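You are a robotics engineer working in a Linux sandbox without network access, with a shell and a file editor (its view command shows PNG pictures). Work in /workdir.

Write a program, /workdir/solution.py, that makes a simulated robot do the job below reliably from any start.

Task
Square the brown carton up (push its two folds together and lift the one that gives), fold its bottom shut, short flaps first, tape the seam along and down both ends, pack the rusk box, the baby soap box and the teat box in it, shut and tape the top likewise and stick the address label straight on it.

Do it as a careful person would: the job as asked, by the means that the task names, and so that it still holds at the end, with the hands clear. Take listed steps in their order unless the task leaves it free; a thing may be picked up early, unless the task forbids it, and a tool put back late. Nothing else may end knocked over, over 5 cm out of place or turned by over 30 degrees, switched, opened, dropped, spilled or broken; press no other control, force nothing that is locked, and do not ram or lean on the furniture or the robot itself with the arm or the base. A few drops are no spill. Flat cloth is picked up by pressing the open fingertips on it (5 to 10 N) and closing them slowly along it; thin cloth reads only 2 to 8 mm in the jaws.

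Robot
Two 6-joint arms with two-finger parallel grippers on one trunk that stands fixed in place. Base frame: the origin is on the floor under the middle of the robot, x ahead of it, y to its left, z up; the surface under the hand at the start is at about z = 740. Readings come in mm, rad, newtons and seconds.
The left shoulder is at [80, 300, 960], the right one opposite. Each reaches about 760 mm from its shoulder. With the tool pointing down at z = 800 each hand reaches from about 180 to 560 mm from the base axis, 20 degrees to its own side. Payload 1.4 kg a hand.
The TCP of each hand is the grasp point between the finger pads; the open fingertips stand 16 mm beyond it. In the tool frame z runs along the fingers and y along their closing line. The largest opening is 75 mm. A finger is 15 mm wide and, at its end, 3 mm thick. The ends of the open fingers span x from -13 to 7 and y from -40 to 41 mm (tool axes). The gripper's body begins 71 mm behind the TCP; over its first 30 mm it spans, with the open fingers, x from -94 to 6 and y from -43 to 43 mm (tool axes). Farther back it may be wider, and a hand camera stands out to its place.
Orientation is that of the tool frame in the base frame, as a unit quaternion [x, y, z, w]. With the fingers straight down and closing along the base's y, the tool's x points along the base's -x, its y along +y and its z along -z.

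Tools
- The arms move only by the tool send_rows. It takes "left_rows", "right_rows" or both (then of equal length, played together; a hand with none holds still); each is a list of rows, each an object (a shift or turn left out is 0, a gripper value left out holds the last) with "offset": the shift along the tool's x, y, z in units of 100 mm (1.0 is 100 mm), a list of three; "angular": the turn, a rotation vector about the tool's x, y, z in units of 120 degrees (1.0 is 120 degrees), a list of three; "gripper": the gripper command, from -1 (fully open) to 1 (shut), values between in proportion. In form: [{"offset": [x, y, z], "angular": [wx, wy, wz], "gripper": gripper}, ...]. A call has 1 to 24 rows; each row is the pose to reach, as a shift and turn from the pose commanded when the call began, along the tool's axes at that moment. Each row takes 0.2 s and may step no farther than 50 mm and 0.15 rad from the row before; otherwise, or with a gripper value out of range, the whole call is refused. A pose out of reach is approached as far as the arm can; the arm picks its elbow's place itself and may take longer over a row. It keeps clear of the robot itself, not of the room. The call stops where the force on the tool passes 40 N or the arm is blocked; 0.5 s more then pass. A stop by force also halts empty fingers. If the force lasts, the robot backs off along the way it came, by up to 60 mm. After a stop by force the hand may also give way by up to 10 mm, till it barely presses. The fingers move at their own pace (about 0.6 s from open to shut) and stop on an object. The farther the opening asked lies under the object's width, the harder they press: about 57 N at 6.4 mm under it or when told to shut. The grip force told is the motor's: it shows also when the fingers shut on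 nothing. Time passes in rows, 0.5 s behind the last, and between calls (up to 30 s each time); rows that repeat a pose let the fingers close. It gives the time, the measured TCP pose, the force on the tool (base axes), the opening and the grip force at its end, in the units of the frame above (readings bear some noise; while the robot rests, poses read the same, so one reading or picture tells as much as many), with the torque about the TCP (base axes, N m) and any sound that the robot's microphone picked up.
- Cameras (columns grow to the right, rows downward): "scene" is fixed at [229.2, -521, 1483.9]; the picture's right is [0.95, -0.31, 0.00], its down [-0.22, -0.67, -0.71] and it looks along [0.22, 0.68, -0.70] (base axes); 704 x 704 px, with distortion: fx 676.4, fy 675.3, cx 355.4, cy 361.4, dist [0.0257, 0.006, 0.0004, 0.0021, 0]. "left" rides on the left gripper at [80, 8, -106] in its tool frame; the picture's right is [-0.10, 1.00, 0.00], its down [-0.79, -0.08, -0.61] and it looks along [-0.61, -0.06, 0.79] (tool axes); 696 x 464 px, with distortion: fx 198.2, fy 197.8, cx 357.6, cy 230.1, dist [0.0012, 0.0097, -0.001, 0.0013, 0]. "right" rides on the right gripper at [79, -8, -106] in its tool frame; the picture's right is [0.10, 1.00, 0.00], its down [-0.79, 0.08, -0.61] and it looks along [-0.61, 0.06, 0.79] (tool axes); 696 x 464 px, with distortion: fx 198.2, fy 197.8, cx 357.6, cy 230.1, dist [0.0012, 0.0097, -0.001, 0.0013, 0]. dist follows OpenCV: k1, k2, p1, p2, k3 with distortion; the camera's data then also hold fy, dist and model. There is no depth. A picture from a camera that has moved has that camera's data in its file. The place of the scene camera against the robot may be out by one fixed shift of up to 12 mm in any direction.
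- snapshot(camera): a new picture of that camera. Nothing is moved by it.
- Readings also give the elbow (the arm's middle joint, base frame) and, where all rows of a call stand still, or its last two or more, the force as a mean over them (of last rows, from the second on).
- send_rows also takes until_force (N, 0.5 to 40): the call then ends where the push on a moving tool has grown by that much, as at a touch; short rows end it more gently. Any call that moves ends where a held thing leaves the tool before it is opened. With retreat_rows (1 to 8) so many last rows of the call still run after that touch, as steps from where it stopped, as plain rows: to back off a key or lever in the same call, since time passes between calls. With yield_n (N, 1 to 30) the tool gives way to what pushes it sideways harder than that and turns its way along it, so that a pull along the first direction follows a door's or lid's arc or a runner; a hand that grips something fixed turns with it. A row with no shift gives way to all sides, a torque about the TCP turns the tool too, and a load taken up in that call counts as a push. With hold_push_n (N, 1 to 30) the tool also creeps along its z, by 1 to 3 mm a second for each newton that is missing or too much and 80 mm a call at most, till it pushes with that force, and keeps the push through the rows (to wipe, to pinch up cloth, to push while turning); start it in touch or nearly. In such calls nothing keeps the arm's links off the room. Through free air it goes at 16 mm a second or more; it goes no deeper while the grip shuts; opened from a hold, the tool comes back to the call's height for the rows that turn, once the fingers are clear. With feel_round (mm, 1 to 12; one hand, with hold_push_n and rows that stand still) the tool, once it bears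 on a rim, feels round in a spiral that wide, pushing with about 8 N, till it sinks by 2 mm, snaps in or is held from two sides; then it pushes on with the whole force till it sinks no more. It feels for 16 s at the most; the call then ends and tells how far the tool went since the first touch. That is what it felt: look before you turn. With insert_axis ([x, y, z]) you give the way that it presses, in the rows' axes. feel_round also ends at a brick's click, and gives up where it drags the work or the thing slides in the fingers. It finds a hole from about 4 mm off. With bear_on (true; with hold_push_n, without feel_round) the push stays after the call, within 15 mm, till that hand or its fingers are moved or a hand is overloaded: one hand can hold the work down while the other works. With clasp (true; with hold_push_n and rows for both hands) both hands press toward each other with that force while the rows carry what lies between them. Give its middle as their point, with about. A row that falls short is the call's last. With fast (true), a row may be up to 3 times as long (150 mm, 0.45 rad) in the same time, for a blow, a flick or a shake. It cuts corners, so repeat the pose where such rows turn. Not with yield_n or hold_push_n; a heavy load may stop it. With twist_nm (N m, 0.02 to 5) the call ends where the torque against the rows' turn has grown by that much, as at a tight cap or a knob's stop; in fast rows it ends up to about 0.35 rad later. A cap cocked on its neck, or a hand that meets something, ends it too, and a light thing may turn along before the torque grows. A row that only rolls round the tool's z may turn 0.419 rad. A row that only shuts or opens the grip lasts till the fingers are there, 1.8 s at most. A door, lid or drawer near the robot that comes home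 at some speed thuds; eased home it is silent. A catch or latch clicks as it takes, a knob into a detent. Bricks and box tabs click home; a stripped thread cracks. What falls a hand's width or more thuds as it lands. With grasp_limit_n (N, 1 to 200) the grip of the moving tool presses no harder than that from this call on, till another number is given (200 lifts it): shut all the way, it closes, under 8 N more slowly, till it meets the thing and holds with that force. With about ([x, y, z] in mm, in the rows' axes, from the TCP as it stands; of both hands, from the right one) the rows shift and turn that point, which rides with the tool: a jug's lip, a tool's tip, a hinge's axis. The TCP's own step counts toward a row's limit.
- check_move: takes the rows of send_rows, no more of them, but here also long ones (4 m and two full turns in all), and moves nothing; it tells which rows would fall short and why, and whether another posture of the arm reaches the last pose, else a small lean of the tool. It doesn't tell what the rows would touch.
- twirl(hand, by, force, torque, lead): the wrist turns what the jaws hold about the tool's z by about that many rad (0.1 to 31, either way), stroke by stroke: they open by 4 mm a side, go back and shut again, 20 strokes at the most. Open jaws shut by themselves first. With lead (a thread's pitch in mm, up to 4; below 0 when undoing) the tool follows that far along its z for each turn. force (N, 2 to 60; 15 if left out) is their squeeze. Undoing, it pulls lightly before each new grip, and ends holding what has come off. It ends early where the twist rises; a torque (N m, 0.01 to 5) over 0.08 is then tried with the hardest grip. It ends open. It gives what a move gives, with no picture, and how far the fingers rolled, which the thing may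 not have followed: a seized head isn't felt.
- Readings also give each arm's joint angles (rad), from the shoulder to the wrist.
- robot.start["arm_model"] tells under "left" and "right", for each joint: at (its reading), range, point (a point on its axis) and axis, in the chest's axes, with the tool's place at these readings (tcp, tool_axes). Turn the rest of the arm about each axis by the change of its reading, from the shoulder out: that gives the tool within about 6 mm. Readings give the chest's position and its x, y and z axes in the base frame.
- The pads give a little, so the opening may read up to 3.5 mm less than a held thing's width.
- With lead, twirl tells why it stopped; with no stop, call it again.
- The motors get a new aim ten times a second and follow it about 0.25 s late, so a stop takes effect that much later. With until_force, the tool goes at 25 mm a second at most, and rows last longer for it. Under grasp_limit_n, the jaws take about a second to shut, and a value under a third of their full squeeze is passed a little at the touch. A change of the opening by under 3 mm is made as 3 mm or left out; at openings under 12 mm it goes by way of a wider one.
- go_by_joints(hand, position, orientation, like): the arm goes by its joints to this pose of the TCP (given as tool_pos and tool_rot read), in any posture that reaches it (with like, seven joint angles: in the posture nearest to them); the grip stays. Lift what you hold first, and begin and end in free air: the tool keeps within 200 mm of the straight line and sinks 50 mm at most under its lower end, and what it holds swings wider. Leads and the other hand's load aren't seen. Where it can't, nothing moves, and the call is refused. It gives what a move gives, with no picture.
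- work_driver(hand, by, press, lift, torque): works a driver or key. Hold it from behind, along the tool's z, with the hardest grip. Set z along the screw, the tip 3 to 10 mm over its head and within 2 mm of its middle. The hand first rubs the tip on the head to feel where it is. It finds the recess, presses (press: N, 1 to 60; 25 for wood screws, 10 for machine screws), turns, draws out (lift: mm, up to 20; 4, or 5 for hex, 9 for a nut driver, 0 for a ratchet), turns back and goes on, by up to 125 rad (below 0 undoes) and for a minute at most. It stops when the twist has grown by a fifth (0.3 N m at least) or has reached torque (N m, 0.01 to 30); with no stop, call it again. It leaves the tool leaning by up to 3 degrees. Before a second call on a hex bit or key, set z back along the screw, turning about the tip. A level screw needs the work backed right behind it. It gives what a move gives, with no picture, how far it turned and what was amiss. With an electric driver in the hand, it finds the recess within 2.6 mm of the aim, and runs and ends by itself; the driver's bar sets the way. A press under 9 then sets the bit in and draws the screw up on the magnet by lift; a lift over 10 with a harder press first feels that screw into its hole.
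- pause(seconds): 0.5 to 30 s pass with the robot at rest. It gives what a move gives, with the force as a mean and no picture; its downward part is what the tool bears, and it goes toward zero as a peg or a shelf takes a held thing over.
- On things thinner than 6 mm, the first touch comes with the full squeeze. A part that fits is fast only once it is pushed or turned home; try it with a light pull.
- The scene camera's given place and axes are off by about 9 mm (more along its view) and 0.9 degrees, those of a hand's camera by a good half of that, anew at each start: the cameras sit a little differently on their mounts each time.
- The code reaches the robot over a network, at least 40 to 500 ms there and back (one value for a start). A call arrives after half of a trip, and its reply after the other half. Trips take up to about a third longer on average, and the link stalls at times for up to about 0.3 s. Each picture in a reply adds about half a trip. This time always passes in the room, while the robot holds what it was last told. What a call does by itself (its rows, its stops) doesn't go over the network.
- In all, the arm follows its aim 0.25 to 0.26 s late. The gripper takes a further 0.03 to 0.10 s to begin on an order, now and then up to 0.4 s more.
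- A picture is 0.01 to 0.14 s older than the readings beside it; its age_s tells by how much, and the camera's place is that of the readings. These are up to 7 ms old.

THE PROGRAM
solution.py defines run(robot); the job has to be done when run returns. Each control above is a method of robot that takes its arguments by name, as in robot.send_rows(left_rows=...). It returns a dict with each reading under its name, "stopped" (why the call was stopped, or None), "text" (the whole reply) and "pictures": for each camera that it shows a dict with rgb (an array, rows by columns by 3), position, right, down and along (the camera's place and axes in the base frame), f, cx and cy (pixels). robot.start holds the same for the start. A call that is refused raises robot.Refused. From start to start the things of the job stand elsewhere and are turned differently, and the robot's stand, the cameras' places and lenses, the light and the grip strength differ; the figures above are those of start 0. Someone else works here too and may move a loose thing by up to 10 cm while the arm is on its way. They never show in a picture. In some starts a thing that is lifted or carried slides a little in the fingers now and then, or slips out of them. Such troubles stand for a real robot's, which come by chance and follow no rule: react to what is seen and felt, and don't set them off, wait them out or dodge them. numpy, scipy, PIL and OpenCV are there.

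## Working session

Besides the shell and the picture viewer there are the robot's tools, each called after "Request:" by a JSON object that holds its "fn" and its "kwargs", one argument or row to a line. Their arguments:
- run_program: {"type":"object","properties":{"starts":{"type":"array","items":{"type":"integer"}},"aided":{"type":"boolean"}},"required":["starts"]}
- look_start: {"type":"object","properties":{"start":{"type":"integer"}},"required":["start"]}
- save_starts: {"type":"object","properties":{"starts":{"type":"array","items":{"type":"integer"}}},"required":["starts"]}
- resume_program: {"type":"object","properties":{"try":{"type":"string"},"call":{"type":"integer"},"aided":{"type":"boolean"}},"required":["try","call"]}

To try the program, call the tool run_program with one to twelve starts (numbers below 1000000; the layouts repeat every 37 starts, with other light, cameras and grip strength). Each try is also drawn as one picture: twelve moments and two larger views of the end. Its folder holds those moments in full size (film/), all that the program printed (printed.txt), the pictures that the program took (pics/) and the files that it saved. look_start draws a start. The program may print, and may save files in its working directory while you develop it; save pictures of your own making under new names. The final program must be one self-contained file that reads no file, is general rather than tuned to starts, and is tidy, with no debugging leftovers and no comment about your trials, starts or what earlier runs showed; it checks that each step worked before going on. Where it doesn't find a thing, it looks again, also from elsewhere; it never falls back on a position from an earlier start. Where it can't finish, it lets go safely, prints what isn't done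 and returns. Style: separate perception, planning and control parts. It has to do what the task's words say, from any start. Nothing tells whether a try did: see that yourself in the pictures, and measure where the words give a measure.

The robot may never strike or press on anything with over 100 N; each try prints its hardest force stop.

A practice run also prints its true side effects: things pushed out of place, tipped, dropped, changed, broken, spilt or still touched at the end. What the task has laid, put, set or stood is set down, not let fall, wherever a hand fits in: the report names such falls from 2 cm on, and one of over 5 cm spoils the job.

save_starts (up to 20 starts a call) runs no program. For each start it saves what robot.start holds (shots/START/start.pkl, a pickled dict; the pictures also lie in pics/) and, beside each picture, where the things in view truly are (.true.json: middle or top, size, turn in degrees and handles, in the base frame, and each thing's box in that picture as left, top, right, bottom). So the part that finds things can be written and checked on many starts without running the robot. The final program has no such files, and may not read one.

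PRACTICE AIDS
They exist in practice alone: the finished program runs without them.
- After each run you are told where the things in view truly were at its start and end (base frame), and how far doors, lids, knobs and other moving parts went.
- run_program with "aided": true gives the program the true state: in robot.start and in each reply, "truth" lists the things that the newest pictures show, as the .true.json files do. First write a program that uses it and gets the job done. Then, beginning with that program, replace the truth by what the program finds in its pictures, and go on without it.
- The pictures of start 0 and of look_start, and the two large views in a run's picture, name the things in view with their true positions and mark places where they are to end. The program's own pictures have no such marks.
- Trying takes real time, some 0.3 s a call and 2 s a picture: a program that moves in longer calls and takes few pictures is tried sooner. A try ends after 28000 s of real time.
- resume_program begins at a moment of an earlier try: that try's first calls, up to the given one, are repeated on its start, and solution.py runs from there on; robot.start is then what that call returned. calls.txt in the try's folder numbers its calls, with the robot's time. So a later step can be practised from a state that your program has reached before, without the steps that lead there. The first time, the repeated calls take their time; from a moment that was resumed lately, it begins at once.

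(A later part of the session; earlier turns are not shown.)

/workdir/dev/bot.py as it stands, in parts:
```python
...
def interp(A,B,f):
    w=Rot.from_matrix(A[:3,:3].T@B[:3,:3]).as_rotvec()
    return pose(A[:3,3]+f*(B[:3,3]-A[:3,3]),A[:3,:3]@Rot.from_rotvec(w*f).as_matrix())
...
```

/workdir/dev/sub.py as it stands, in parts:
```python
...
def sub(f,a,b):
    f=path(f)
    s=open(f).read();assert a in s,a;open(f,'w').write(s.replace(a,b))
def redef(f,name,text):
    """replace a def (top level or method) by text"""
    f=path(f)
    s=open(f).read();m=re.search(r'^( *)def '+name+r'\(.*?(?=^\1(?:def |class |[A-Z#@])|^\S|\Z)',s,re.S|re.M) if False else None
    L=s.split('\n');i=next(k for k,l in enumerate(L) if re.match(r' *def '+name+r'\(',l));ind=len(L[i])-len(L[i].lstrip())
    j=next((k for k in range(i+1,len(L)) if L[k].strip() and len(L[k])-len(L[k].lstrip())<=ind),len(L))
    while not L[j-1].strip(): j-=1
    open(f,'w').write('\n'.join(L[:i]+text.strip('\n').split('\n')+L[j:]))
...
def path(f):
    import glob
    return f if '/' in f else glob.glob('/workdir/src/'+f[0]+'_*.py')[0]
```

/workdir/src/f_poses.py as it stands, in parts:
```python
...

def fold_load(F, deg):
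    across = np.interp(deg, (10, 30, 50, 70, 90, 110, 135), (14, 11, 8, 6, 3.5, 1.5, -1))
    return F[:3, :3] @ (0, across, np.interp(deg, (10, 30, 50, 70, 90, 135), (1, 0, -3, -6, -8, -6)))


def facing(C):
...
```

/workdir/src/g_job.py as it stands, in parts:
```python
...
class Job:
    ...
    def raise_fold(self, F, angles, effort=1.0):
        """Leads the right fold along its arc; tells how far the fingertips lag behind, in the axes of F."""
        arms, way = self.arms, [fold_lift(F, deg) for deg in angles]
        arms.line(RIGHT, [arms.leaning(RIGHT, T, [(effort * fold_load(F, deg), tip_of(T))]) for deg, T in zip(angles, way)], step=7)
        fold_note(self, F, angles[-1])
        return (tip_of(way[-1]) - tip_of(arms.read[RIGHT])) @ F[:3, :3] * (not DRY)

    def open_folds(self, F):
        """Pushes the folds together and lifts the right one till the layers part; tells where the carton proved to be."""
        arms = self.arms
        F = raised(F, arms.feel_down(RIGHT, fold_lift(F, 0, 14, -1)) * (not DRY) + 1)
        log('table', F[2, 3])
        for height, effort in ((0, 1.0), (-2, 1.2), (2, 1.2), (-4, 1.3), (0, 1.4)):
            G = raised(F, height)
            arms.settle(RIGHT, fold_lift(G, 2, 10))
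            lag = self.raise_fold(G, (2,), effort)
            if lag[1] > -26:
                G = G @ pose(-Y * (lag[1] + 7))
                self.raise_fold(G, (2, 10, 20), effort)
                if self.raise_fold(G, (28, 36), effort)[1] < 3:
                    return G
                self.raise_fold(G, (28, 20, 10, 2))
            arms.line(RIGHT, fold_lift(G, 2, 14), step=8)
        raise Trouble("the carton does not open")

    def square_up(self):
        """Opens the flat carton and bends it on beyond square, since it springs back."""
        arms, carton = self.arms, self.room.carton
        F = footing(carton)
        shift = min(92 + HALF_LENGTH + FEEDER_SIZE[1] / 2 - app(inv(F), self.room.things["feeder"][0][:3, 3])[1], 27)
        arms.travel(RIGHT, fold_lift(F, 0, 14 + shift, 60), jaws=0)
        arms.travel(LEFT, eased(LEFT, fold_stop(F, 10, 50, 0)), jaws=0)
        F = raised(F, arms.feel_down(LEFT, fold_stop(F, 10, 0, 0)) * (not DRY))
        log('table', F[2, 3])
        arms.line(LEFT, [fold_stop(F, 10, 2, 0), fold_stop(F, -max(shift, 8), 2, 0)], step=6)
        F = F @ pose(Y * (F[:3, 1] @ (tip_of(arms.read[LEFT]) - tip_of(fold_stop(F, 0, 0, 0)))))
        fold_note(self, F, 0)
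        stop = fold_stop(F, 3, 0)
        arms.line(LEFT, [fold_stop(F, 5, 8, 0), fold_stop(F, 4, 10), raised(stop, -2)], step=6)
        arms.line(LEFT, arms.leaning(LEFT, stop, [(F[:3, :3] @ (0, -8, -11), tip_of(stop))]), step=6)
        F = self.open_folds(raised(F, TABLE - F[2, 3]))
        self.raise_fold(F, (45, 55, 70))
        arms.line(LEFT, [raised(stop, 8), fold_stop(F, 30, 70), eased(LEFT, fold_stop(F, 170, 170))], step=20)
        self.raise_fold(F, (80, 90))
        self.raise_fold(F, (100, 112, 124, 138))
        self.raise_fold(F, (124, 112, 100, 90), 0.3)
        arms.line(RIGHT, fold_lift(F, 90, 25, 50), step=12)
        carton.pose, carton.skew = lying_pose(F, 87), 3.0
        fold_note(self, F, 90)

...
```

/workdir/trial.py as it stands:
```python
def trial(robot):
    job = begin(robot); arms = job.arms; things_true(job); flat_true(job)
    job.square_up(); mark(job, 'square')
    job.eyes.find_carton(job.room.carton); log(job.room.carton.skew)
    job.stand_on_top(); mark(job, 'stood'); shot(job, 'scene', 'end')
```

```bash
cd /workdir; cat dev/harness.py dev/build.sh dev/dry.py dev/last.sh dev/lab.py dev/sub.py dev/vis.py
```

```text
# ---- development harness (not part of the final program)
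import os, sys, pickle, builtins, traceback
DRY = os.getcwd().startswith('/tmp/dry')
np.set_printoptions(precision=1, suppress=True, linewidth=200)
LOG = open('log.txt', 'w'); CALLS = open('who.txt', 'w')
def log(*a): builtins.print(*a, file=LOG, flush=True)
def ints(v): return str(np.round(v).astype(int).tolist()).replace(' ', '')
class Spy:
    def __init__(s, robot, n): s.r = robot; s.n = n; s.start = s.last = robot.start; s.Refused = robot.Refused; s.truth = {}; s.keep(robot.start)
    def keep(s, r):
        s.last = r; s.t = r.get('t', s.__dict__.get('t', 0))
        s.now = {t['name'].replace('brown carton ', ''): t for t in r.get('truth') or []}
        for k, t in s.now.items(): s.truth[k] = dict(t, t=s.t)
        return r
    def __getattr__(s, name):
        def call(**k):
            job = s.__dict__.get('job')
            if job and not DRY: os.makedirs('st', exist_ok=True); pickle.dump(state_of(job), open(f'st/{s.n}.pkl', 'wb'))
            s.n += 1; r = s.keep(getattr(s.r, name)(**k)); f = sys._getframe(); who = []
            while f:
                if isinstance(f.f_locals.get('self'), Job) or f.f_code.co_name == 'trial': who.append(f'{f.f_code.co_name}:{f.f_lineno}')
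                f = f.f_back
            builtins.print(s.n, f'{s.t:.0f}', name, *who[:2], r.get('stopped') or '', *[l for l in r.get('text', '').split('\n') if l.startswith('heard')], file=CALLS, flush=True)
            return r
        return call
def shot(job, cam, name):
    p = job.arms.picture(cam); a = job.arms
    if not DRY:
        pickle.dump(dict(p, read=dict(a.read), opening=dict(a.opening), truth=a.robot.now), open(name + '.pkl', 'wb')); cv2.imwrite(name + '.png', p['rgb'][:, :, ::-1])
    return p
def true_carton(T, guess):
    if not ('left wall' in T and 'right wall' in T):
        c = T.get('brown carton')
        if not c: return None
        d = toward(c['yaw']); d = d * np.sign(d @ guess[:3, 0]); n = np.cross(Z, d); m = np.array(c['centre'])
        return pose(m + n * 76.75 * np.sign(n @ (guess[:3, 3] - m)), frame(Z, d))
    a, c = [np.array(T[k]['centre']) for k in ('left wall', 'right wall')]; d = toward(T['brown carton']['yaw']) if 'brown carton' in T else unit((c - a) * [1, 1, 0])
    return pose((a + c) / 2, frame(Z, d * np.sign(d @ guess[:3, 0])))
def note(job, tag='', snap=None, cam='scene'):
    a = job.arms; s = a.robot
    if snap: shot(job, cam, snap)
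    T = s.now; ab = lambda k: ''.join(w[0] for w in k.split()[:2]); out = []
    if DRY: T = {}
    for h in HANDS:
        F = a.push(h); e = tip_of(a.read[h]) - tip_of(a.aim[h])
        if np.linalg.norm(e) > 3: out.append(f'{h[0].upper()}e{ints(e)}F{ints(F)}')
    out += [f'w{a.opening[h]:.1f}' for h in HANDS if 'pinch' in str(tag)]
    out += [f"{ab(k)}={T[k]['now']:.0f}" for k in sorted(T) if ('flap' in k and abs(T[k]['now']) > 3) or k == 'left wall']
    c = T.get('brown carton')
    if c and job.room.carton and c['tilt'] > 60:
        C = job.room.carton.pose; D = true_carton(T, C)
        out.append(f"d{ints(app(inv(C), D[:3, 3]))} {wrap(facing(D) - facing(C)):.1f}deg t{c['tilt']}")
    elif c: out.append(f"{ints(c['centre'])} y{c['yaw']:.0f} t{c['tilt']}")
    log(f'[{s.t:.0f}] {tag}', *out, *a.heard[getattr(a, 'told', 0):]); a.told = len(a.heard)
def gun_note(job, w):
    a = job.arms; C = job.room.carton.pose; G = a.read[RIGHT] @ inv(GUN_WORK_GRIP); t = a.robot.now.get('blue tape gun')
    c = a.robot.now.get('brown carton'); log(f'[{a.robot.t:.0f}] {w} roller{ints(app(inv(C) @ G, ROLLER))} n{np.degrees(np.arctan2(-G[:3, 0] @ C[:3, 0], -G[2, 0])):.0f}', ints(C[:3, :3].T @ (t['centre'] - G[:3, 3])) if t else '', 'd' + ints(app(inv(C), true_carton(a.robot.now, C)[:3, 3])) if c else '', *[l[7:] for l in a.heard[getattr(a, 'told', 0):]]); a.told = len(a.heard)
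class TruthEyes:
    def __init__(s, arms): s.arms = arms
    def find_carton(s, carton, *a, **k):
        if DRY: return
        T = {}
        for cam in ('scene', 'left', 'right'):
            s.arms.picture(cam); T.update(s.arms.robot.now)
            if 'left wall' in T and 'right wall' in T: break
        D = true_carton(T, carton.pose); carton.skew = (90 - T['left wall']['now']) * (1 if carton.other_end_open else -1)
        if carton.pose[2, 2] > .5: D[2, 3] = carton.pose[2, 3]
        else: D[:3, :3] = D[:3, :3] @ rot(X, 90)
        carton.pose = D
    def thing(s, name, cam, guess=None):
        if DRY and guess is not None: return guess
        s.arms.picture(cam); t = s.arms.robot.truth[name]
        return pose(t['centre'], rot(Z, t['yaw']))
Eyes = globals().get('Eyes', TruthEyes)
def state_of(job):
    d = {k: v for k, v in job.__dict__.items() if k not in ('room', 'arms', 'eyes')}
    return dict(job=d, things=job.room.things, carton=job.room.carton and job.room.carton.__dict__, aim=job.arms.aim, bias=job.arms.bias, load=job.arms.load)
def mark(job, name):
    n = job.arms.robot.n; log(f'== {name}: call {n} t {job.arms.robot.t:.0f}')
    pickle.dump(state_of(job), open(f'state_{n}.pkl', 'wb'))
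def begin(robot, run=None, call=0):
    job = Job(Spy(robot, call))
    f = f'/workdir/runs/{run}/state_{call}.pkl'; job.arms.robot.job = job
    if not os.path.exists(f): f = f'/workdir/runs/{run}/st/{call}.pkl'
    if run and os.path.exists(f):
        st = pickle.load(open(f, 'rb')); job.__dict__.update(st['job']); job.room.things = st['things']
        if st['carton']: job.room.carton = Carton(None, 0); job.room.carton.__dict__.update(st['carton'])
        job.arms.aim, job.arms.bias, job.arms.load = st['aim'], st['bias'], st['load']
    elif run:
        for t, c in pickle.load(open(f'/workdir/runs/{run}/cmds.pkl', 'rb')):
            if t <= job.arms.robot.t + .05: job.arms.aim = dict(c)
    if DRY:
        if run: job.arms.robot.r.T = dict(job.arms.aim); job.arms.read = dict(job.arms.aim)
        play = job.arms.play
        def checked(paths, jaws=None, **k):
            a = job.arms; n = max(map(len, paths.values())); w = {}; m = 9; keep = dict(a.read)
            for i in range(n):
                a.read.update({h: p[min(i, len(p) - 1)] for h, p in paths.items()})
                for h in paths:
                    op = dict(a.opening)
                    if (jaws or {}).get(h) is not None and i > 2: a.opening[h] = jaws[h]
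                    c = a.clearance(h); a.opening = op; m = min(m, leeway(h, a.read[h]))
                    for nm, v in zip(c.names, c(joints(h, a.read[h]))[0]): w[h[0] + ':' + nm] = min(w.get(h[0] + ':' + nm, 99), v)
            a.read = keep; w = {k: round(float(v)) for k, v in w.items() if v < 8}
            if w or m < .06:
                f = sys._getframe()
                while not isinstance(f.f_locals.get('self'), Job) and f.f_code.co_name != 'trial': f = f.f_back
                log(f'  ! {f.f_code.co_name}:{f.f_lineno} m{m:.2f} {w}')
            return play(paths, jaws, **k)
        job.arms.play = checked
    return job
def things6(job):
    for k, c, size, yaw in (('rusk box', (286, 178, 760), (125, 55, 40), -86), ('baby soap box', (391, 177, 756), (85, 55, 32), -88), ('teat box', (388, 361, 760), (90, 48, 40), 9), ('feeder', (546, 190, 777), (118, 120, 75), 0), ('label', (520, 190, 815), (114, 76, 1), 0), ('gun', (414, -451, 769), GUN_SIZE, -6)):
        job.room.things[k] = block(pose(c, rot(Z, yaw)), size)
    job.room.things['leaflet'] = block(pose((712, -66, 872), rot(Y, 28)), (6, 420, 300))
def run(robot):
    try: trial(robot)
    except Exception: log(''.join(l for l in traceback.format_exc().splitlines(True) if 'solution.py' in l or not l.startswith(' ')))
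def tumble_note(job, C):
    T = job.arms.robot.now
    if not DRY: log('    ', *[k + ints(app(inv(C), T[k]['centre'])) for k in ('left wall', 'right wall', 'back wall', 'brown carton') if k in T])
def things_true(job):
    T = job.arms.robot.truth; l = T['address label']; T.setdefault('label feeder', dict(l, centre=np.add(l['centre'], 26 * toward(l['yaw'] + 90) - 38 * Z), size=(120, 118, 75)))
    for k, name in (('rusk box',) * 2, ('baby soap box',) * 2, ('teat box',) * 2, ('feeder', 'label feeder'), ('label', 'address label')):
        job.room.things[k] = block(pose(T[name]['centre'], rot(Z, T[name]['yaw'])), T[name]['size'])
    F = job.room.things['feeder'][0] @ pose((0, 0, 0), rot(Z, 90))
    job.room.things['leaflet'] = block(F @ pose((166, -256, 95), rot(Y, 28)), (6, 420, 300))
    job.room.things['gun'] = block(F @ pose((-132, -650, -8)), GUN_SIZE)

def fold_note(job, F, tag):
    a = job.arms; T = a.robot.now; c = T.get('brown carton', {}); w = next((abs(T[k]['now'] - o) for k, o in (('left wall', 0), ('right wall', 0), ('back wall', 180)) if k in T), 0)
    log(f'[{a.robot.t:.0f}]', tag, f'L{ints(tip_of(a.read[LEFT]) - tip_of(fold_stop(F, 0, 0)))}F{ints(a.push(LEFT)[1:])}' if tag < 75 else '', f'Re{ints(tip_of(a.read[RIGHT]) - tip_of(fold_lift(F, tag)))}F{ints(a.push(RIGHT)[1:])}', f'w{w:.0f} t{c.get("tilt")}', ints(app(inv(F), c['centre'])) if c else '', c.get('yaw'))
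def flat_true(job):
    T = job.arms.robot.truth; c = T.get('brown carton')
    F = pose((*c['centre'][:2], TABLE), rot(Z, c['yaw'] + 90)) if c else pose((T['right wall']['centre'][0], T['right wall']['centre'][1] + 185, TABLE))
    job.room.carton = Carton(lying_pose(F, 2), True); job.room.carton.skew = 88.0
#!/bin/bash
# build.sh: src + harness + trial.py -> solution.py ; with args also a dry run
cd /workdir; for f in src/[a-h]_*.py dev/harness.py trial.py; do cat $f; echo; echo; done > solution.py
python3 dev/dry2.py "$@"
"""dry run: kinematics only. usage: dry.py [run call]"""
import sys,os,pickle,runpy,copy; sys.path.insert(0,'/workdir/dev')
import numpy as np
from kin import *
class Refused(Exception): pass
class Fake:
    Refused=Refused
    def __init__(s,run=None,call=None,start=6):
        s.base=pickle.load(open(f'/workdir/shots/{start}/start.pkl','rb'));s.t=0.0
        s.T={h:pose(s.base[h+'_tool_pos'],Rot.from_quat(s.base[h+'_tool_rot']).as_matrix()) for h in SIDE};s.W={h:75. for h in SIDE}
        import json
        s.truth=json.load(open(f'/workdir/shots/{start}/pics/000_scene.true.json'))['things']+[{'name': 'blue tape gun', 'centre': [414.0, -451.0, 769.0], 'size': [307.0, 125.0, 58.0], 'yaw': -6.0, 'tilt': 0, 'foot_top_z': [740.0, 798.0], 'handles': [[319.0, -458.0, 769.0]]}]
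        if run:
            s.t=float([l.split()[1] for l in open(f'/workdir/runs/{run}/calls.txt') if l.split()[0]==str(call)][0])
            for e in pickle.load(open(f'/workdir/runs/{run}/cmds.pkl','rb')):
                if e[0]<=s.t+.05: s.T={h:T.copy() for h,T in e[1].items()}
        s.start=s.reply();s.low=9
    def reply(s):
        r=dict(s.base,t=s.t,stopped=None,truth=s.truth,text='')
        for h in SIDE:
            r[h+'_tool_pos']=s.T[h][:3,3].tolist();r[h+'_tool_rot']=Rot.from_matrix(s.T[h][:3,:3]).as_quat().tolist();r[h+'_joint angles']=np.insert(ik(h,s.T[h])[0],2,0).tolist();r[h+'_width']=s.W[h]
        return r
    def send_rows(s,left_rows=None,right_rows=None,**k):
        for h,rows in (('left',left_rows),('right',right_rows)):
            if rows:
                T0=s.T[h]
                for r in rows:
                    s.T[h]=T0@pose(np.array(r.get('offset',[0,0,0]))*100,Rot.from_rotvec(np.array(r.get('angular',[0,0,0]))*np.radians(120)).as_matrix())
                    s.low=min(s.low,margin(h,s.T[h])[0])
                    if 'gripper' in r: s.W[h]=(1-r['gripper'])*37.5
        s.t+=0.2*len(left_rows or right_rows)+.8;return s.reply()
    def go_by_joints(s,hand,position,orientation,**k):
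        s.T[hand]=pose(position,Rot.from_quat(orientation).as_matrix());s.t+=3;return s.reply()
    def pause(s,seconds): s.t+=seconds;return s.reply()
    def snapshot(s,camera): s.t+=.4;return s.reply()
if __name__=='__main__':
    os.makedirs('/tmp/dry',exist_ok=True);os.chdir('/tmp/dry');P=print
    import builtins,traceback
    f=Fake(*sys.argv[1:3])
    try: runpy.run_path('/workdir/solution.py')['run'](f);P('dry ok t',round(f.t),'lowest margin',round(f.low,3))
    except Exception: builtins.print=P;P(''.join([l for l in traceback.format_exc().splitlines(True) if 'solution.py' in l or 'Error' in l]))
#!/bin/bash
rm -f /workdir/m.png; d=$(ls -d /workdir/runs/*/ | sort -V | tail -1); cd $d; echo $d; cat log.txt; cat printed.txt | tail -8
if [ $# -gt 0 ]; then set -- $(eval echo "$@"); python3 /workdir/dev/mont.py "$@"; fi
tail -1 calls.txt | cut -c1-40
from lib import *
exec(open('/workdir/dev/harness.py').read().split('def things6')[1].split('def run')[0].join(['def things6','']))
def scene(on,spot=None,psi=None,**flaps):
    class J: pass
    C=carton_pose(spot or WORK_SPOTS[bool(on)][0],psi or WORK_SPOTS[bool(on)][1],on);j=J();j.room=room=Room();things6(j);room.carton=Carton(C,on)
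    room.carton.flaps.update({k.replace('_',' '):v for k,v in flaps.items()});return C,room
def qd(h,T): return np.degrees(joints(h,T)).round().astype(int).tolist()
PARK=pose((380,-430,920),down(0))
def layout(x0,y0):
    class J: pass
    j=J();j.room=room=Room();things6(j)
    for k in room.things:
        if k not in ('table','stand','mast'): room.things[k]=(moved(room.things[k][0],(x0-386,y0+45,0)),room.things[k][1])
    return room
def marg(hand,poses,blocks,opening=0,load=None,other=None):
    b=hand_balls(opening);o=OTHER[hand];b=b if load is None else np.vstack([b,load])
    c=Clearance(hand,b,blocks,arm_balls(o,joints(o,pose((150,700*SIDE[o],1000),down(0)) if other is None else other),hand_balls(0)))
    q=np.array([joints(hand,T) for T in poses]);d=c(q).min(0)
    J=np.minimum(q-JOINT_LOW,JOINT_HIGH-q);l=120*J.min()
    return (round(float(d.min())),c.names[d.argmin()]) if d.min()<l else (round(float(l)),f'J{J.min(0).argmin()+1}@{J.min(1).argmin()}')
import re
def sub(f,a,b):
    f=path(f)
    s=open(f).read();assert a in s,a;open(f,'w').write(s.replace(a,b))
def redef(f,name,text):
    """replace a def (top level or method) by text"""
    f=path(f)
    s=open(f).read();m=re.search(r'^( *)def '+name+r'\(.*?(?=^\1(?:def |class |[A-Z#@])|^\S|\Z)',s,re.S|re.M) if False else None
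    L=s.split('\n');i=next(k for k,l in enumerate(L) if re.match(r' *def '+name+r'\(',l));ind=len(L[i])-len(L[i].lstrip())
    j=next((k for k in range(i+1,len(L)) if L[k].strip() and len(L[k])-len(L[k].lstrip())<=ind),len(L))
    while not L[j-1].strip(): j-=1
    open(f,'w').write('\n'.join(L[:i]+text.strip('\n').split('\n')+L[j:]))
def add(f,text):
    f=path(f);s=open(f).read().rstrip('\n');open(f,'w').write(s+'\n'+text.rstrip('\n')+'\n')
def path(f):
    import glob
    return f if '/' in f else glob.glob('/workdir/src/'+f[0]+'_*.py')[0]
import numpy as np, cv2, pickle
from kin import *
def load(p): return pickle.load(open(p,'rb'))
def campose(p):
    R=np.column_stack([p['right'],p['down'],p['along']]);u,_,vt=np.linalg.svd(R);return pose(p['position'],u@vt)
def Kof(p): return np.array([[p['f'],0,p['cx']],[0,p.get('fy',p['f']),p['cy']],[0,0,1.]])
def project(p,P,C=None):
    C=campose(p) if C is None else C
    c=app(inv(C),P);z=np.maximum(c[...,2],1e-3);x=c[...,0]/z;y=c[...,1]/z;k1,k2,p1,p2,k3=p['dist'];r=x*x+y*y
    g=1+k1*r+k2*r*r+k3*r**3
    return np.stack([p['f']*(x*g+2*p1*x*y+p2*(r+2*x*x))+p['cx'],p['fy']*(y*g+p1*(r+2*y*y)+2*p2*x*y)+p['cy']],-1)
def rays(p,uv,C=None):
    C=campose(p) if C is None else C
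    n=cv2.undistortPointsIter(np.asarray(uv,float).reshape(-1,1,2),Kof(p),np.array(p['dist']),None,None,(3,50,1e-9)).reshape(-1,2)
    d=np.c_[n,np.ones(len(n))]@C[:3,:3].T;return d/np.linalg.norm(d,axis=1)[:,None]
def onplane(p,uv,z,C=None):
    C=campose(p) if C is None else C
    d=rays(p,uv,C);return C[:3,3]+d*((z-C[2,3])/d[:,2])[:,None]
def ortho(p,T,xr,yr,res=0.5,C=None,grid=None):
    xs=np.arange(xr[0],xr[1],res);ys=np.arange(yr[1],yr[0],-res);gx,gy=np.meshgrid(xs,ys)
    uv=project(p,app(T,np.stack([gx,gy,0*gx],-1)),C).astype(np.float32)
    im=cv2.remap(p['rgb'],uv[...,0],uv[...,1],cv2.INTER_CUBIC)
    if grid:
        for x in np.arange(np.ceil(xr[0]/grid)*grid,xr[1],grid):
            u=int((x-xr[0])/res);cv2.putText(im,f'{x:.0f}',(u+2,12),0,0.4,(255,255,0))
            for y in np.arange(np.ceil(yr[0]/grid)*grid,yr[1],grid):
                v=int((yr[1]-y)/res);cv2.drawMarker(im,(u,v),(0,255,0),0,5);cv2.putText(im,f'{y:.0f}',(2,v-2),0,0.4,(255,255,0))
    return im
def save(name,im): cv2.imwrite(name,np.ascontiguousarray(im[:,:,::-1]))
```

```bash
cd /workdir; cat runs/074_start11/log.txt; cat runs/074_start11/who.txt | cut -c1-110; cat dev/dry2.py dev/mont.py dev/lib.py
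```

```text
table 740.000127999488
[11] 0 L[-1,0,2]F[-1,-2] Re[-1,-17,60]F[0,0] w2 t0 [2,1,2] -88.0
table 739.9068502578453
[23] 2 L[-1,2,-1]F[-7,-9] Re[-7,36,16]F[0,1] w2 t0 [3,5,2] -89.0
[30] 2 L[-1,2,1]F[-7,-9] Re[-4,11,4]F[13,1] w2 t0 [3,6,4] -89.0
[32] 20 L[-1,-3,1]F[-7,-9] Re[-3,6,1]F[13,2] w19 t0 [4,2,4] -89.0
[34] 36 L[-1,-3,1]F[-7,-9] Re[-3,5,1]F[10,-1] w35 t0 [4,2,4] -89.0
[37] 70 L[-1,-3,1]F[-7,-9] Re[-3,-1,0]F[7,-7] w68 t0 [4,1,4] -89.0
[43] 90  Re[2,2,-7]F[-1,0] w18 t11 [0,72,24] -92.0
[48] 138  Re[0,-9,-7]F[1,-2] w18 t11 [0,72,24] -92.0
[52] 90  Re[1,-1,-4]F[0,3] w18 t11 [0,72,24] -92.0
[54] 90  Re[0,-26,47]F[-1,4] w18 t11 [0,72,24] -92.0
== square: call 23 t 54
72.2
left -0.5177535223218221 [ 5.1 -7.3 -4.6]
right -0.01654052734375 [ 7.8  5.6 -2.8]
[64] clasp -17 lw=18 [486,6,762] y-92 t11
     left wall[-109,22,1] right wall[109,-22,-1] back wall[75,10,-1] brown carton[-75,-12,1]
[65] clasp -30 lw=18 [486,6,762] y-92 t11
     left wall[-109,22,1] right wall[109,-22,-1] back wall[75,10,-1] brown carton[-75,-12,1]
Traceback (most recent call last):
  File "solution.py", line 1146, in run
  File "solution.py", line 1172, in trial
  File "solution.py", line 741, in stand_on_top
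  File "solution.py", line 960, in tumble
<run_path>.Trouble: the carton is not between the hands

1 3 send_rows square_up:716 trial:1170 
2 5 send_rows square_up:717 trial:1170 
3 8 send_rows square_up:718 trial:1170 
4 11 send_rows square_up:720 trial:1170 
5 14 send_rows square_up:724 trial:1170 
6 15 send_rows square_up:725 trial:1170 
7 18 send_rows open_folds:696 square_up:726 
8 20 send_rows open_folds:700 square_up:726 
9 21 send_rows open_folds:700 square_up:726 
10 23 send_rows raise_fold:689 open_folds:701 
11 25 send_rows open_folds:708 square_up:726 
12 26 send_rows open_folds:700 square_up:726 
13 27 send_rows open_folds:700 square_up:726 
14 28 send_rows open_folds:700 square_up:726 
15 30 send_rows raise_fold:689 open_folds:701 
16 32 send_rows raise_fold:689 open_folds:704 
17 34 send_rows raise_fold:689 open_folds:705 
18 37 send_rows raise_fold:689 square_up:727 
19 40 send_rows square_up:728 trial:1170 
20 43 send_rows raise_fold:689 square_up:729 
21 48 send_rows raise_fold:689 square_up:730 
22 52 send_rows raise_fold:689 square_up:731 
23 54 send_rows square_up:732 trial:1170 
24 54 snapshot trial:1171 
25 58 send_rows tumble:952 stand_on_top:741 
26 62 send_rows tumble:952 stand_on_top:741 
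27 63 send_rows tumble:953 stand_on_top:741 
28 64 send_rows tumble:955 stand_on_top:741 
29 65 send_rows tumble:955 stand_on_top:741 
"""dry run of solution.py with ideal kinematics; prints warnings (-v: whole log)"""
import sys,os,pickle,runpy,json,re,time; sys.path.insert(0,'/workdir/dev')
from dry import *
m=re.search(r"^[^#\n]*begin\(robot, *'(\w+_start(\d+))', *(\d+)",open('/workdir/trial.py').read(),re.M)
start=int(m.group(2)) if m else int(os.environ.get('S',6))
os.makedirs('/tmp/dry',exist_ok=True);os.chdir('/tmp/dry');f=Fake(start=start%37)
if m: f.t=float([l.split()[1] for l in open(f'/workdir/runs/{m.group(1)}/calls.txt') if l.split()[0]==m.group(3)][0]);f.start=f.reply()
t0=time.time();runpy.run_path('/workdir/solution.py')['run'](f)
seen={}
for l in open('log.txt'):
    if l.startswith('  !'):
        _,where,m,w=l.split(None,3);d=seen.setdefault(where,{'m':9});d['m']=min(d['m'],float(m[1:]))
        for k,v in eval(w).items():
            if '-a' in sys.argv or not re.search('short|long|carton|gun|table',k): d[k]=min(d.get(k,99),v)
    elif '-v' in sys.argv or not l.startswith('['): print(l.rstrip())
for k,d in seen.items():
    if len(d)>1 or d['m']<.08: print('!',k,d)
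print('dry t',round(f.t),'cpu',round(time.time()-t0,1))
import sys
from PIL import Image
def mont(paths,out='/workdir/m.png',cols=2,scale=1.0,crop=None):
    ims=[Image.open(p).convert('RGB') for p in paths if __import__("os").path.exists(p)]
    if crop: ims=[im.crop(crop) for im in ims]
    ims=[im.resize((int(im.width*scale),int(im.height*scale)),Image.LANCZOS) for im in ims]
    if not ims: return
    w=max(i.width for i in ims);h=max(i.height for i in ims)
    rows=(len(ims)+cols-1)//cols
    W=Image.new('RGB',(w*cols,h*rows))
    for i,im in enumerate(ims): W.paste(im,((i%cols)*w,(i//cols)*h))
    W.save(out)
if __name__=='__main__':
    import argparse
    a=argparse.ArgumentParser();a.add_argument('p',nargs='+');a.add_argument('-c',type=int,default=2);a.add_argument('-s',type=float,default=1);a.add_argument('-o',default='/workdir/m.png');a.add_argument('-k',default=None)
    a=a.parse_args();mont(a.p,a.o,a.c,a.s,tuple(map(int,a.k.split(','))) if a.k else None)
import glob
for _f in sorted(glob.glob('/workdir/src/[a-h]_*.py')): exec(compile(open(_f).read(),_f,'exec'))
np.set_printoptions(precision=1,suppress=True,linewidth=200)
def clear(hand,T,blocks,other=None,opening=0,oo=0,load=None,ignore=()):
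    o=OTHER[hand];To=other if other is not None else pose((250,420*SIDE[o],1000),down(0))
    b=hand_balls(opening);b=b if load is None else np.vstack([b,load])
    c=Clearance(hand,b,{k:v for k,v in blocks.items() if k not in ignore},arm_balls(o,joints(o,To),hand_balls(oo)))
    d=c(joints(hand,T))[0];i=d.argmin();return round(float(d[i])),c.names[i]
```

```bash
cd /workdir; python3 - <<'E'
import sys; sys.path.insert(0,'/workdir/dev')
from sub import *
sub('g',"((0, 1.0), (-2, 1.2), (2, 1.2), (-4, 1.3), (0, 1.4))","((-2, 1.2), (-4, 1.2), (0, 1.2), (-6, 1.3), (-2, 1.4), (2, 1.3))")
sub('g',"""        self.raise_fold(F, (45, 55, 70))
""","""        self.raise_fold(F, (45, 55, 70))
        self.raise_fold(F, (78, 86))
""")
sub('g',"""        self.raise_fold(F, (80, 90))
        self.raise_fold(F, (100, 112, 124, 138))""","""        self.raise_fold(F, (93, 100))
        self.raise_fold(F, (112, 124, 138))""")
redef('f','fold_load','''
def fold_load(F, deg):
    across = np.interp(deg, (10, 30, 50, 70, 90, 110, 135), (14, 11, 8, 7.5, 4, 0, -2))
    return F[:3, :3] @ (0, across, np.interp(deg, (10, 30, 50, 70, 85, 100, 135), (1, 0, -3, -8, -17, -12, -7)))
''')
E
S=11 dev/build.sh
```

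```text
table 740.0
table 741.0
== square: call 22 t 53
3.0
left 19.82977294921875 [ 4.9 -8.1 -3.3]
right 21.12108366591377 [ 5.5  8.1 -2. ]
== stood: call 34 t 75
dry t 75 cpu 1.5
```

Request:
{"fn": "run_program", "kwargs": {
  "starts": [11],
  "aided": true
}}

```text
start 11: the program ran to its end; ended at 63 s after 28 calls; force stops 0; side effects: none; picture: runs/075_start11/film.png
truly, at the start (base frame, mm): brown carton middle [486.0, -45.0, 742.0], turned -90.0 degrees; rusk box middle [396.0, 170.0, 760.0], turned -90.0 degrees; brown carton inside top [441.0, -45.0, 818.0], turned -90.0 degrees; baby soap box middle [491.0, 170.0, 756.0], turned -90.0 degrees; teat box middle [442.0, 297.0, 760.0], turned -95.0 degrees; address label middle [620.0, 190.0, 815.0], turned -90.0 degrees; brown carton left bottom flap middle [401.0, -10.0, 748.0], turned to 0.0 degrees (shut 90.0, open 0.0); brown carton front bottom flap middle [397.0, -45.0, 742.0], turned to 0.0 degrees (shut 90.0, open 0.0); brown carton back bottom flap middle [397.0, -195.0, 751.0], turned to 0.0 degrees (shut 90.0, open 0.0); brown carton left wall middle [486.0, -10.0, 748.0], turned to 2.0 degrees (shut 90.0, open 0.0); brown carton right bottom flap middle [401.0, -230.0, 744.0], turned to -0.0 degrees (shut 90.0, open 0.0); brown carton back wall middle [486.0, -195.0, 751.0], turned to 178.0 degrees (shut 90.0, open 0.0); brown carton right wall middle [486.0, -230.0, 744.0], turned to 2.0 degrees (shut 90.0, open 0.0); brown carton left top flap middle [571.0, -10.0, 748.0], turned to 0.0 degrees (shut 90.0, open 0.0); brown carton front top flap middle [575.0, -45.0, 742.0], turned to 0.0 degrees (shut 90.0, open 0.0); label feeder middle [646.0, 190.0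, 777.0], turned -90.0 degrees
truly, at the end (base frame, mm): brown carton middle [445.0, -6.0, 758.0], turned -92.0 degrees; rusk box middle [396.0, 171.0, 760.0], turned -90.0 degrees; brown carton inside top [400.0, 7.0, 834.0], turned -92.0 degrees; baby soap box middle [491.0, 170.0, 756.0], turned -90.0 degrees; teat box middle [442.0, 297.0, 760.0], turned -95.0 degrees; address label middle [620.0, 190.0, 815.0], turned -90.0 degrees; brown carton right wall middle [441.0, -133.0, 848.0], turned to 68.5 degrees (shut 90.0, open 0.0); brown carton back wall middle [443.0, -39.0, 908.0], turned to 111.5 degrees (shut 90.0, open 0.0); brown carton right top flap middle [526.0, -135.0, 849.0], turned to 0.0 degrees (shut 90.0, open 0.0); brown carton left wall middle [447.0, 88.0, 817.0], turned to 68.5 degrees (shut 90.0, open 0.0); brown carton back top flap middle [532.0, -41.0, 908.0], turned to 0.0 degrees (shut 90.0, open 0.0); brown carton left top flap middle [532.0, 86.0, 818.0], turned to 0.0 degrees (shut 90.0, open 0.0); brown carton right bottom flap middle [356.0, -131.0, 848.0], turned to 0.0 degrees (shut 90.0, open 0.0); brown carton back bottom flap middle [354.0, -37.0, 907.0], turned to 0.0 degrees (shut 90.0, open 0.0); brown carton left bottom flap middle [362.0, 90.0, 817.0], turned to 0.1 degrees (shut 90.0, open 0.0); brown carton front top flap middle [534.0, -8.0, 759.0], turned to 0.2 degrees (shut 90.0, open 0.0)
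truly, parts that move: brown carton left bottom flap turns from 90 (shut) to 0 (open) degrees: 0 at the start, 0 to 0.1 on the way, 0.1 at the end; brown carton front bottom flap turns from 90 (shut) to 0 (open) degrees: 0 at the start, 0 to 0.1 on the way, 0.1 at the end; brown carton back bottom flap turns from 90 (shut) to 0 (open) degrees: 0 at the start, 0 to 0 on the way, 0 at the end; brown carton left wall turns from 90 (shut) to 0 (open) degrees: 2 at the start, 2 to 135 on the way, 68.5 at the end; brown carton right bottom flap turns from 90 (shut) to 0 (open) degrees: -0 at the start, -0 to -0 on the way, 0 at the end; brown carton back wall turns from 90 (shut) to 0 (open) degrees: 178 at the start, 45 to 178 on the way, 111.5 at the end; brown carton right wall turns from 90 (shut) to 0 (open) degrees: 2 at the start, 2 to 135 on the way, 68.5 at the end; brown carton left top flap turns from 90 (shut) to 0 (open) degrees: 0 at the start, 0 to 0 on the way, 0 at the end
```

```bash
cd /workdir; dev/last.sh end.png
```

```text
/workdir/runs/075_start11/
table 740.100063999872
[11] 0 L[-1,0,2]F[-1,-2] Re[0,-17,60]F[1,0] w2 t0 [1,1,2] -88.0
table 739.7198399837421
[23] 2 L[-1,2,2]F[-7,-9] Re[-4,11,6]F[14,-1] w2 t0 [2,6,4] -89.0
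[25] 20 L[-1,-2,2]F[-7,-9] Re[-3,6,1]F[13,2] w18 t0 [3,2,4] -89.0
[27] 36 L[-1,-2,1]F[-7,-9] Re[-3,4,2]F[11,-2] w34 t0 [3,2,4] -89.0
[30] 70 L[-1,-2,1]F[-7,-9] Re[-3,1,2]F[8,-9] w68 t0 [3,0,4] -89.0
[32] 86  Re[-4,0,2]F[6,-19] w85 t1 [3,0,5] -89.0
[37] 100  Re[-5,8,5]F[-1,-13] w102 t0 [3,0,4] -89.0
[41] 138  Re[-2,-16,-3]F[5,-11] w135 t0 [3,-2,4] -89.0
[45] 90  Re[2,-2,-6]F[0,1] w84 t0 [3,12,4] -90.0
[47] 90  Re[0,-27,48]F[0,1] w80 t0 [3,12,4] -90.0
== square: call 19 t 47
10.299999999999997
left 19.93255615234375 [ 4.9 -8.1 -3.3]
right 19.545965401688896 [ 5.5  8.1 -2. ]
[58] clasp -6 Le[5,6,-2]F[0,-4,0] Re[8,-8,-2]F[0,6,0] lw=64 [484,-31,747] y-87 t2
     left wall[-117,-2,11] right wall[106,0,1] back wall[26,70,6] brown carton[-36,-70,5]
[58] clasp -8 Le[5,9,-5]F[1,-8,-1] Re[9,-11,-3]F[1,9,-1] lw=60 [485,-24,749] y-87 t2
     left wall[-118,-4,10] right wall[105,0,-1] back wall[29,66,5] brown carton[-43,-68,4]
[60] clasp -8 Le[4,10,-12]F[0,-5,2] Re[12,-13,-3]F[0,9,-1] lw=59 [488,-27,757] y-86 t5
     left wall[-117,-12,11] right wall[106,-2,-4] back wall[29,62,6] brown carton[-40,-76,1]
[61] clasp -15 Le[2,4,-5]F[0,-2,1] Re[3,-7,-6]F[0,5,0] lw=51 [496,-11,803] y-89 t24
     left wall[-120,-25,-34] right wall[101,0,-21] back wall[30,30,22] brown carton[-49,-54,-77]
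[63] clasp -23 lw=62 [444,-7,766] y-93 t13
     left wall[-136,-18,-91] right wall[82,-9,-42] back wall[-8,22,-1] brown carton[-46,-49,-132]
Traceback (most recent call last):
  File "solution.py", line 1147, in run
  File "solution.py", line 1173, in trial
  File "solution.py", line 742, in stand_on_top
  File "solution.py", line 961, in tumble
<run_path>.Trouble: the carton is not between the hands

28 63.2 s send_rows
```

```bash
cd /workdir; ls runs/028_start6; tail -40 runs/028_start6/solution.py 2>/dev/null; cat runs/028_start6/log.txt | cut -c1-220 | tail -20
```

```text
a0.pkl
a0.png
a1.pkl
a1.png
calls.txt
cmds.pkl
data.pkl
film.png
log.txt
printed.txt
s0.pkl
s0.png
s1.pkl
s1.png
s2.pkl
s2.png
s3.pkl
s3.png
s4.pkl
s4.png
s5.pkl
s5.png
s6.pkl
s6.png
s7.pkl
s7.png
s8.pkl
s8.png
s9.pkl
s9.png
solution.py
import sys; sys.path.insert(0,'/workdir/dev')
from bot import *
def pinch(hinge,tilt,a=40,off=25,d=50,side=0):
    f=rot(Y,-tilt)@(-Z);n=Y
    z=np.cos(np.radians(a))*f+np.sin(np.radians(a))*n
    return tip(np.array(hinge)-d*f-off*n+side*np.cross(f,n),frame(z,-n))
def run(robot):
    logto();b=Bot(robot);restore(b,'013_start6')
    y=-56;H=np.array([339,y,895.])
    P=pinch(H,55)
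    swing(b,{'right':[pose([-40,0,70])@P]},grip={'right':44})
    b.go('right',[pose([-60,0,0])@P,pose([-45,0,-30])@P]);b.snap('right','a0');clog(b,'before')
    b.go('right',[pose([-8,0,-28])@P,P],step=8);b.snap('right','a1');clog(b,'in')
    b.grip('right',0);clog(b,'grip','s0');print(b.W)
    for i,(hx,hz,t) in enumerate(((339,920,40),(339,945,25),(345,975,10),(365,978,-8),(400,965,-10),(430,945,-10),(450,925,-5),(450,918,0))):
        b.go('right',pinch((hx,y,hz),t),step=6,turn=.06);clog(b,f'{hx} {hz} {t}',f's{i+1}')
    b.grip('right',44);b.shift('right',[0,-40,40]);clog(b,'off','s9')
    b.pause(3);clog(b,'wait')
[97] before Le[ 0 -2  0] Re[ 0  1 -1] bb=0 bt=-0 fb=1 ft=0 lb=0 lt=1 lw=86 rb=-0 rt=-0 [390, -45, 742] y-92 t0
[100] in Le[ 0 -2  0] Re[ 0  0 -2] bb=-0 bt=-0 fb=1 ft=0 lb=0 lt=1 lw=86 rb=-0 rt=-0 [390, -45, 749] y-92 t3
[102] grip Le[ 0 -1  0] Re[ 7  4 13] bb=-29 bt=-0 fb=1 lb=0 lt=1 lw=86 rb=-0 rt=-0 [398, -42, 744] y-91 t3
{'left': 0.0, 'right': 2.9}
[105] 339 920 40 Le[ 0 -1  0] Re[11  3 12] bb=-34 bt=-0 fb=1 lb=0 lt=1 lw=82 rb=-0 rt=-0 [374, -34, 764] y-93 t13
[108] 339 945 25 Le[ 0 -2  0] Re[13  5 11] bb=-36 bt=-0 fb=1 lb=0 lt=1 lw=80 rb=-0 rt=-0 [342, -25, 788] y-92 t25
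[110] 345 975 10 Le[ 0 -1  0] Re[4 4 2] bb=-17 bt=-0 fb=1 lb=0 lt=1 lw=75 rb=-0 rt=-0 [240, -12, 854] y-91 t63
[113] 365 978 -8 Le[ 0 -1  0] Re[ 1 -1  0] bb=-18 bt=-0 fb=1 lb=0 lt=1 lw=75 rb=-0 rt=-0 [226, -19, 893] y-91 t80
[116] 400 965 -10 Le[ 0 -1  0] Re[ 1  0 -1] bb=-18 bt=-0 fb=1 lb=0 lt=1 lw=75 rb=-0 rt=-0 [259, -16, 885] y-91 t83
[119] 430 945 -10 Le[ 0 -1  0] Re[1 0 0] bb=-17 bt=-0 fb=1 lb=0 lt=1 lw=76 rb=-0 rt=-0 [285, -17, 871] y-91 t84
[122] 450 925 -5 Le[ 0 -1  0] Re[-2  4  2] bb=-8 bt=-0 fb=1 lb=0 lt=1 lw=79 rb=-0 rt=-0 [294, -20, 869] y-91 t90
[124] 450 918 0 Le[ 0 -1  0] Re[-1  5  5] bb=-3 bt=-0 fb=1 lb=0 lt=1 lw=81 rb=-0 rt=-0 [294, -23, 866] y-91 t90
[127] off Le[ 0 -2  0] Re[-1  0 -2] bb=-15 bt=-1 fb=1 lb=0 lt=1 lw=81 rb=-0 rt=-0 [292, -22, 866] y-91 t90
[132] wait Le[ 0 -2  0] Re[-1  0 -2] bb=-15 bt=-1 fb=1 lb=0 lt=1 lw=81 rb=-0 rt=-0 [292, -22, 866] y-91 t90
```

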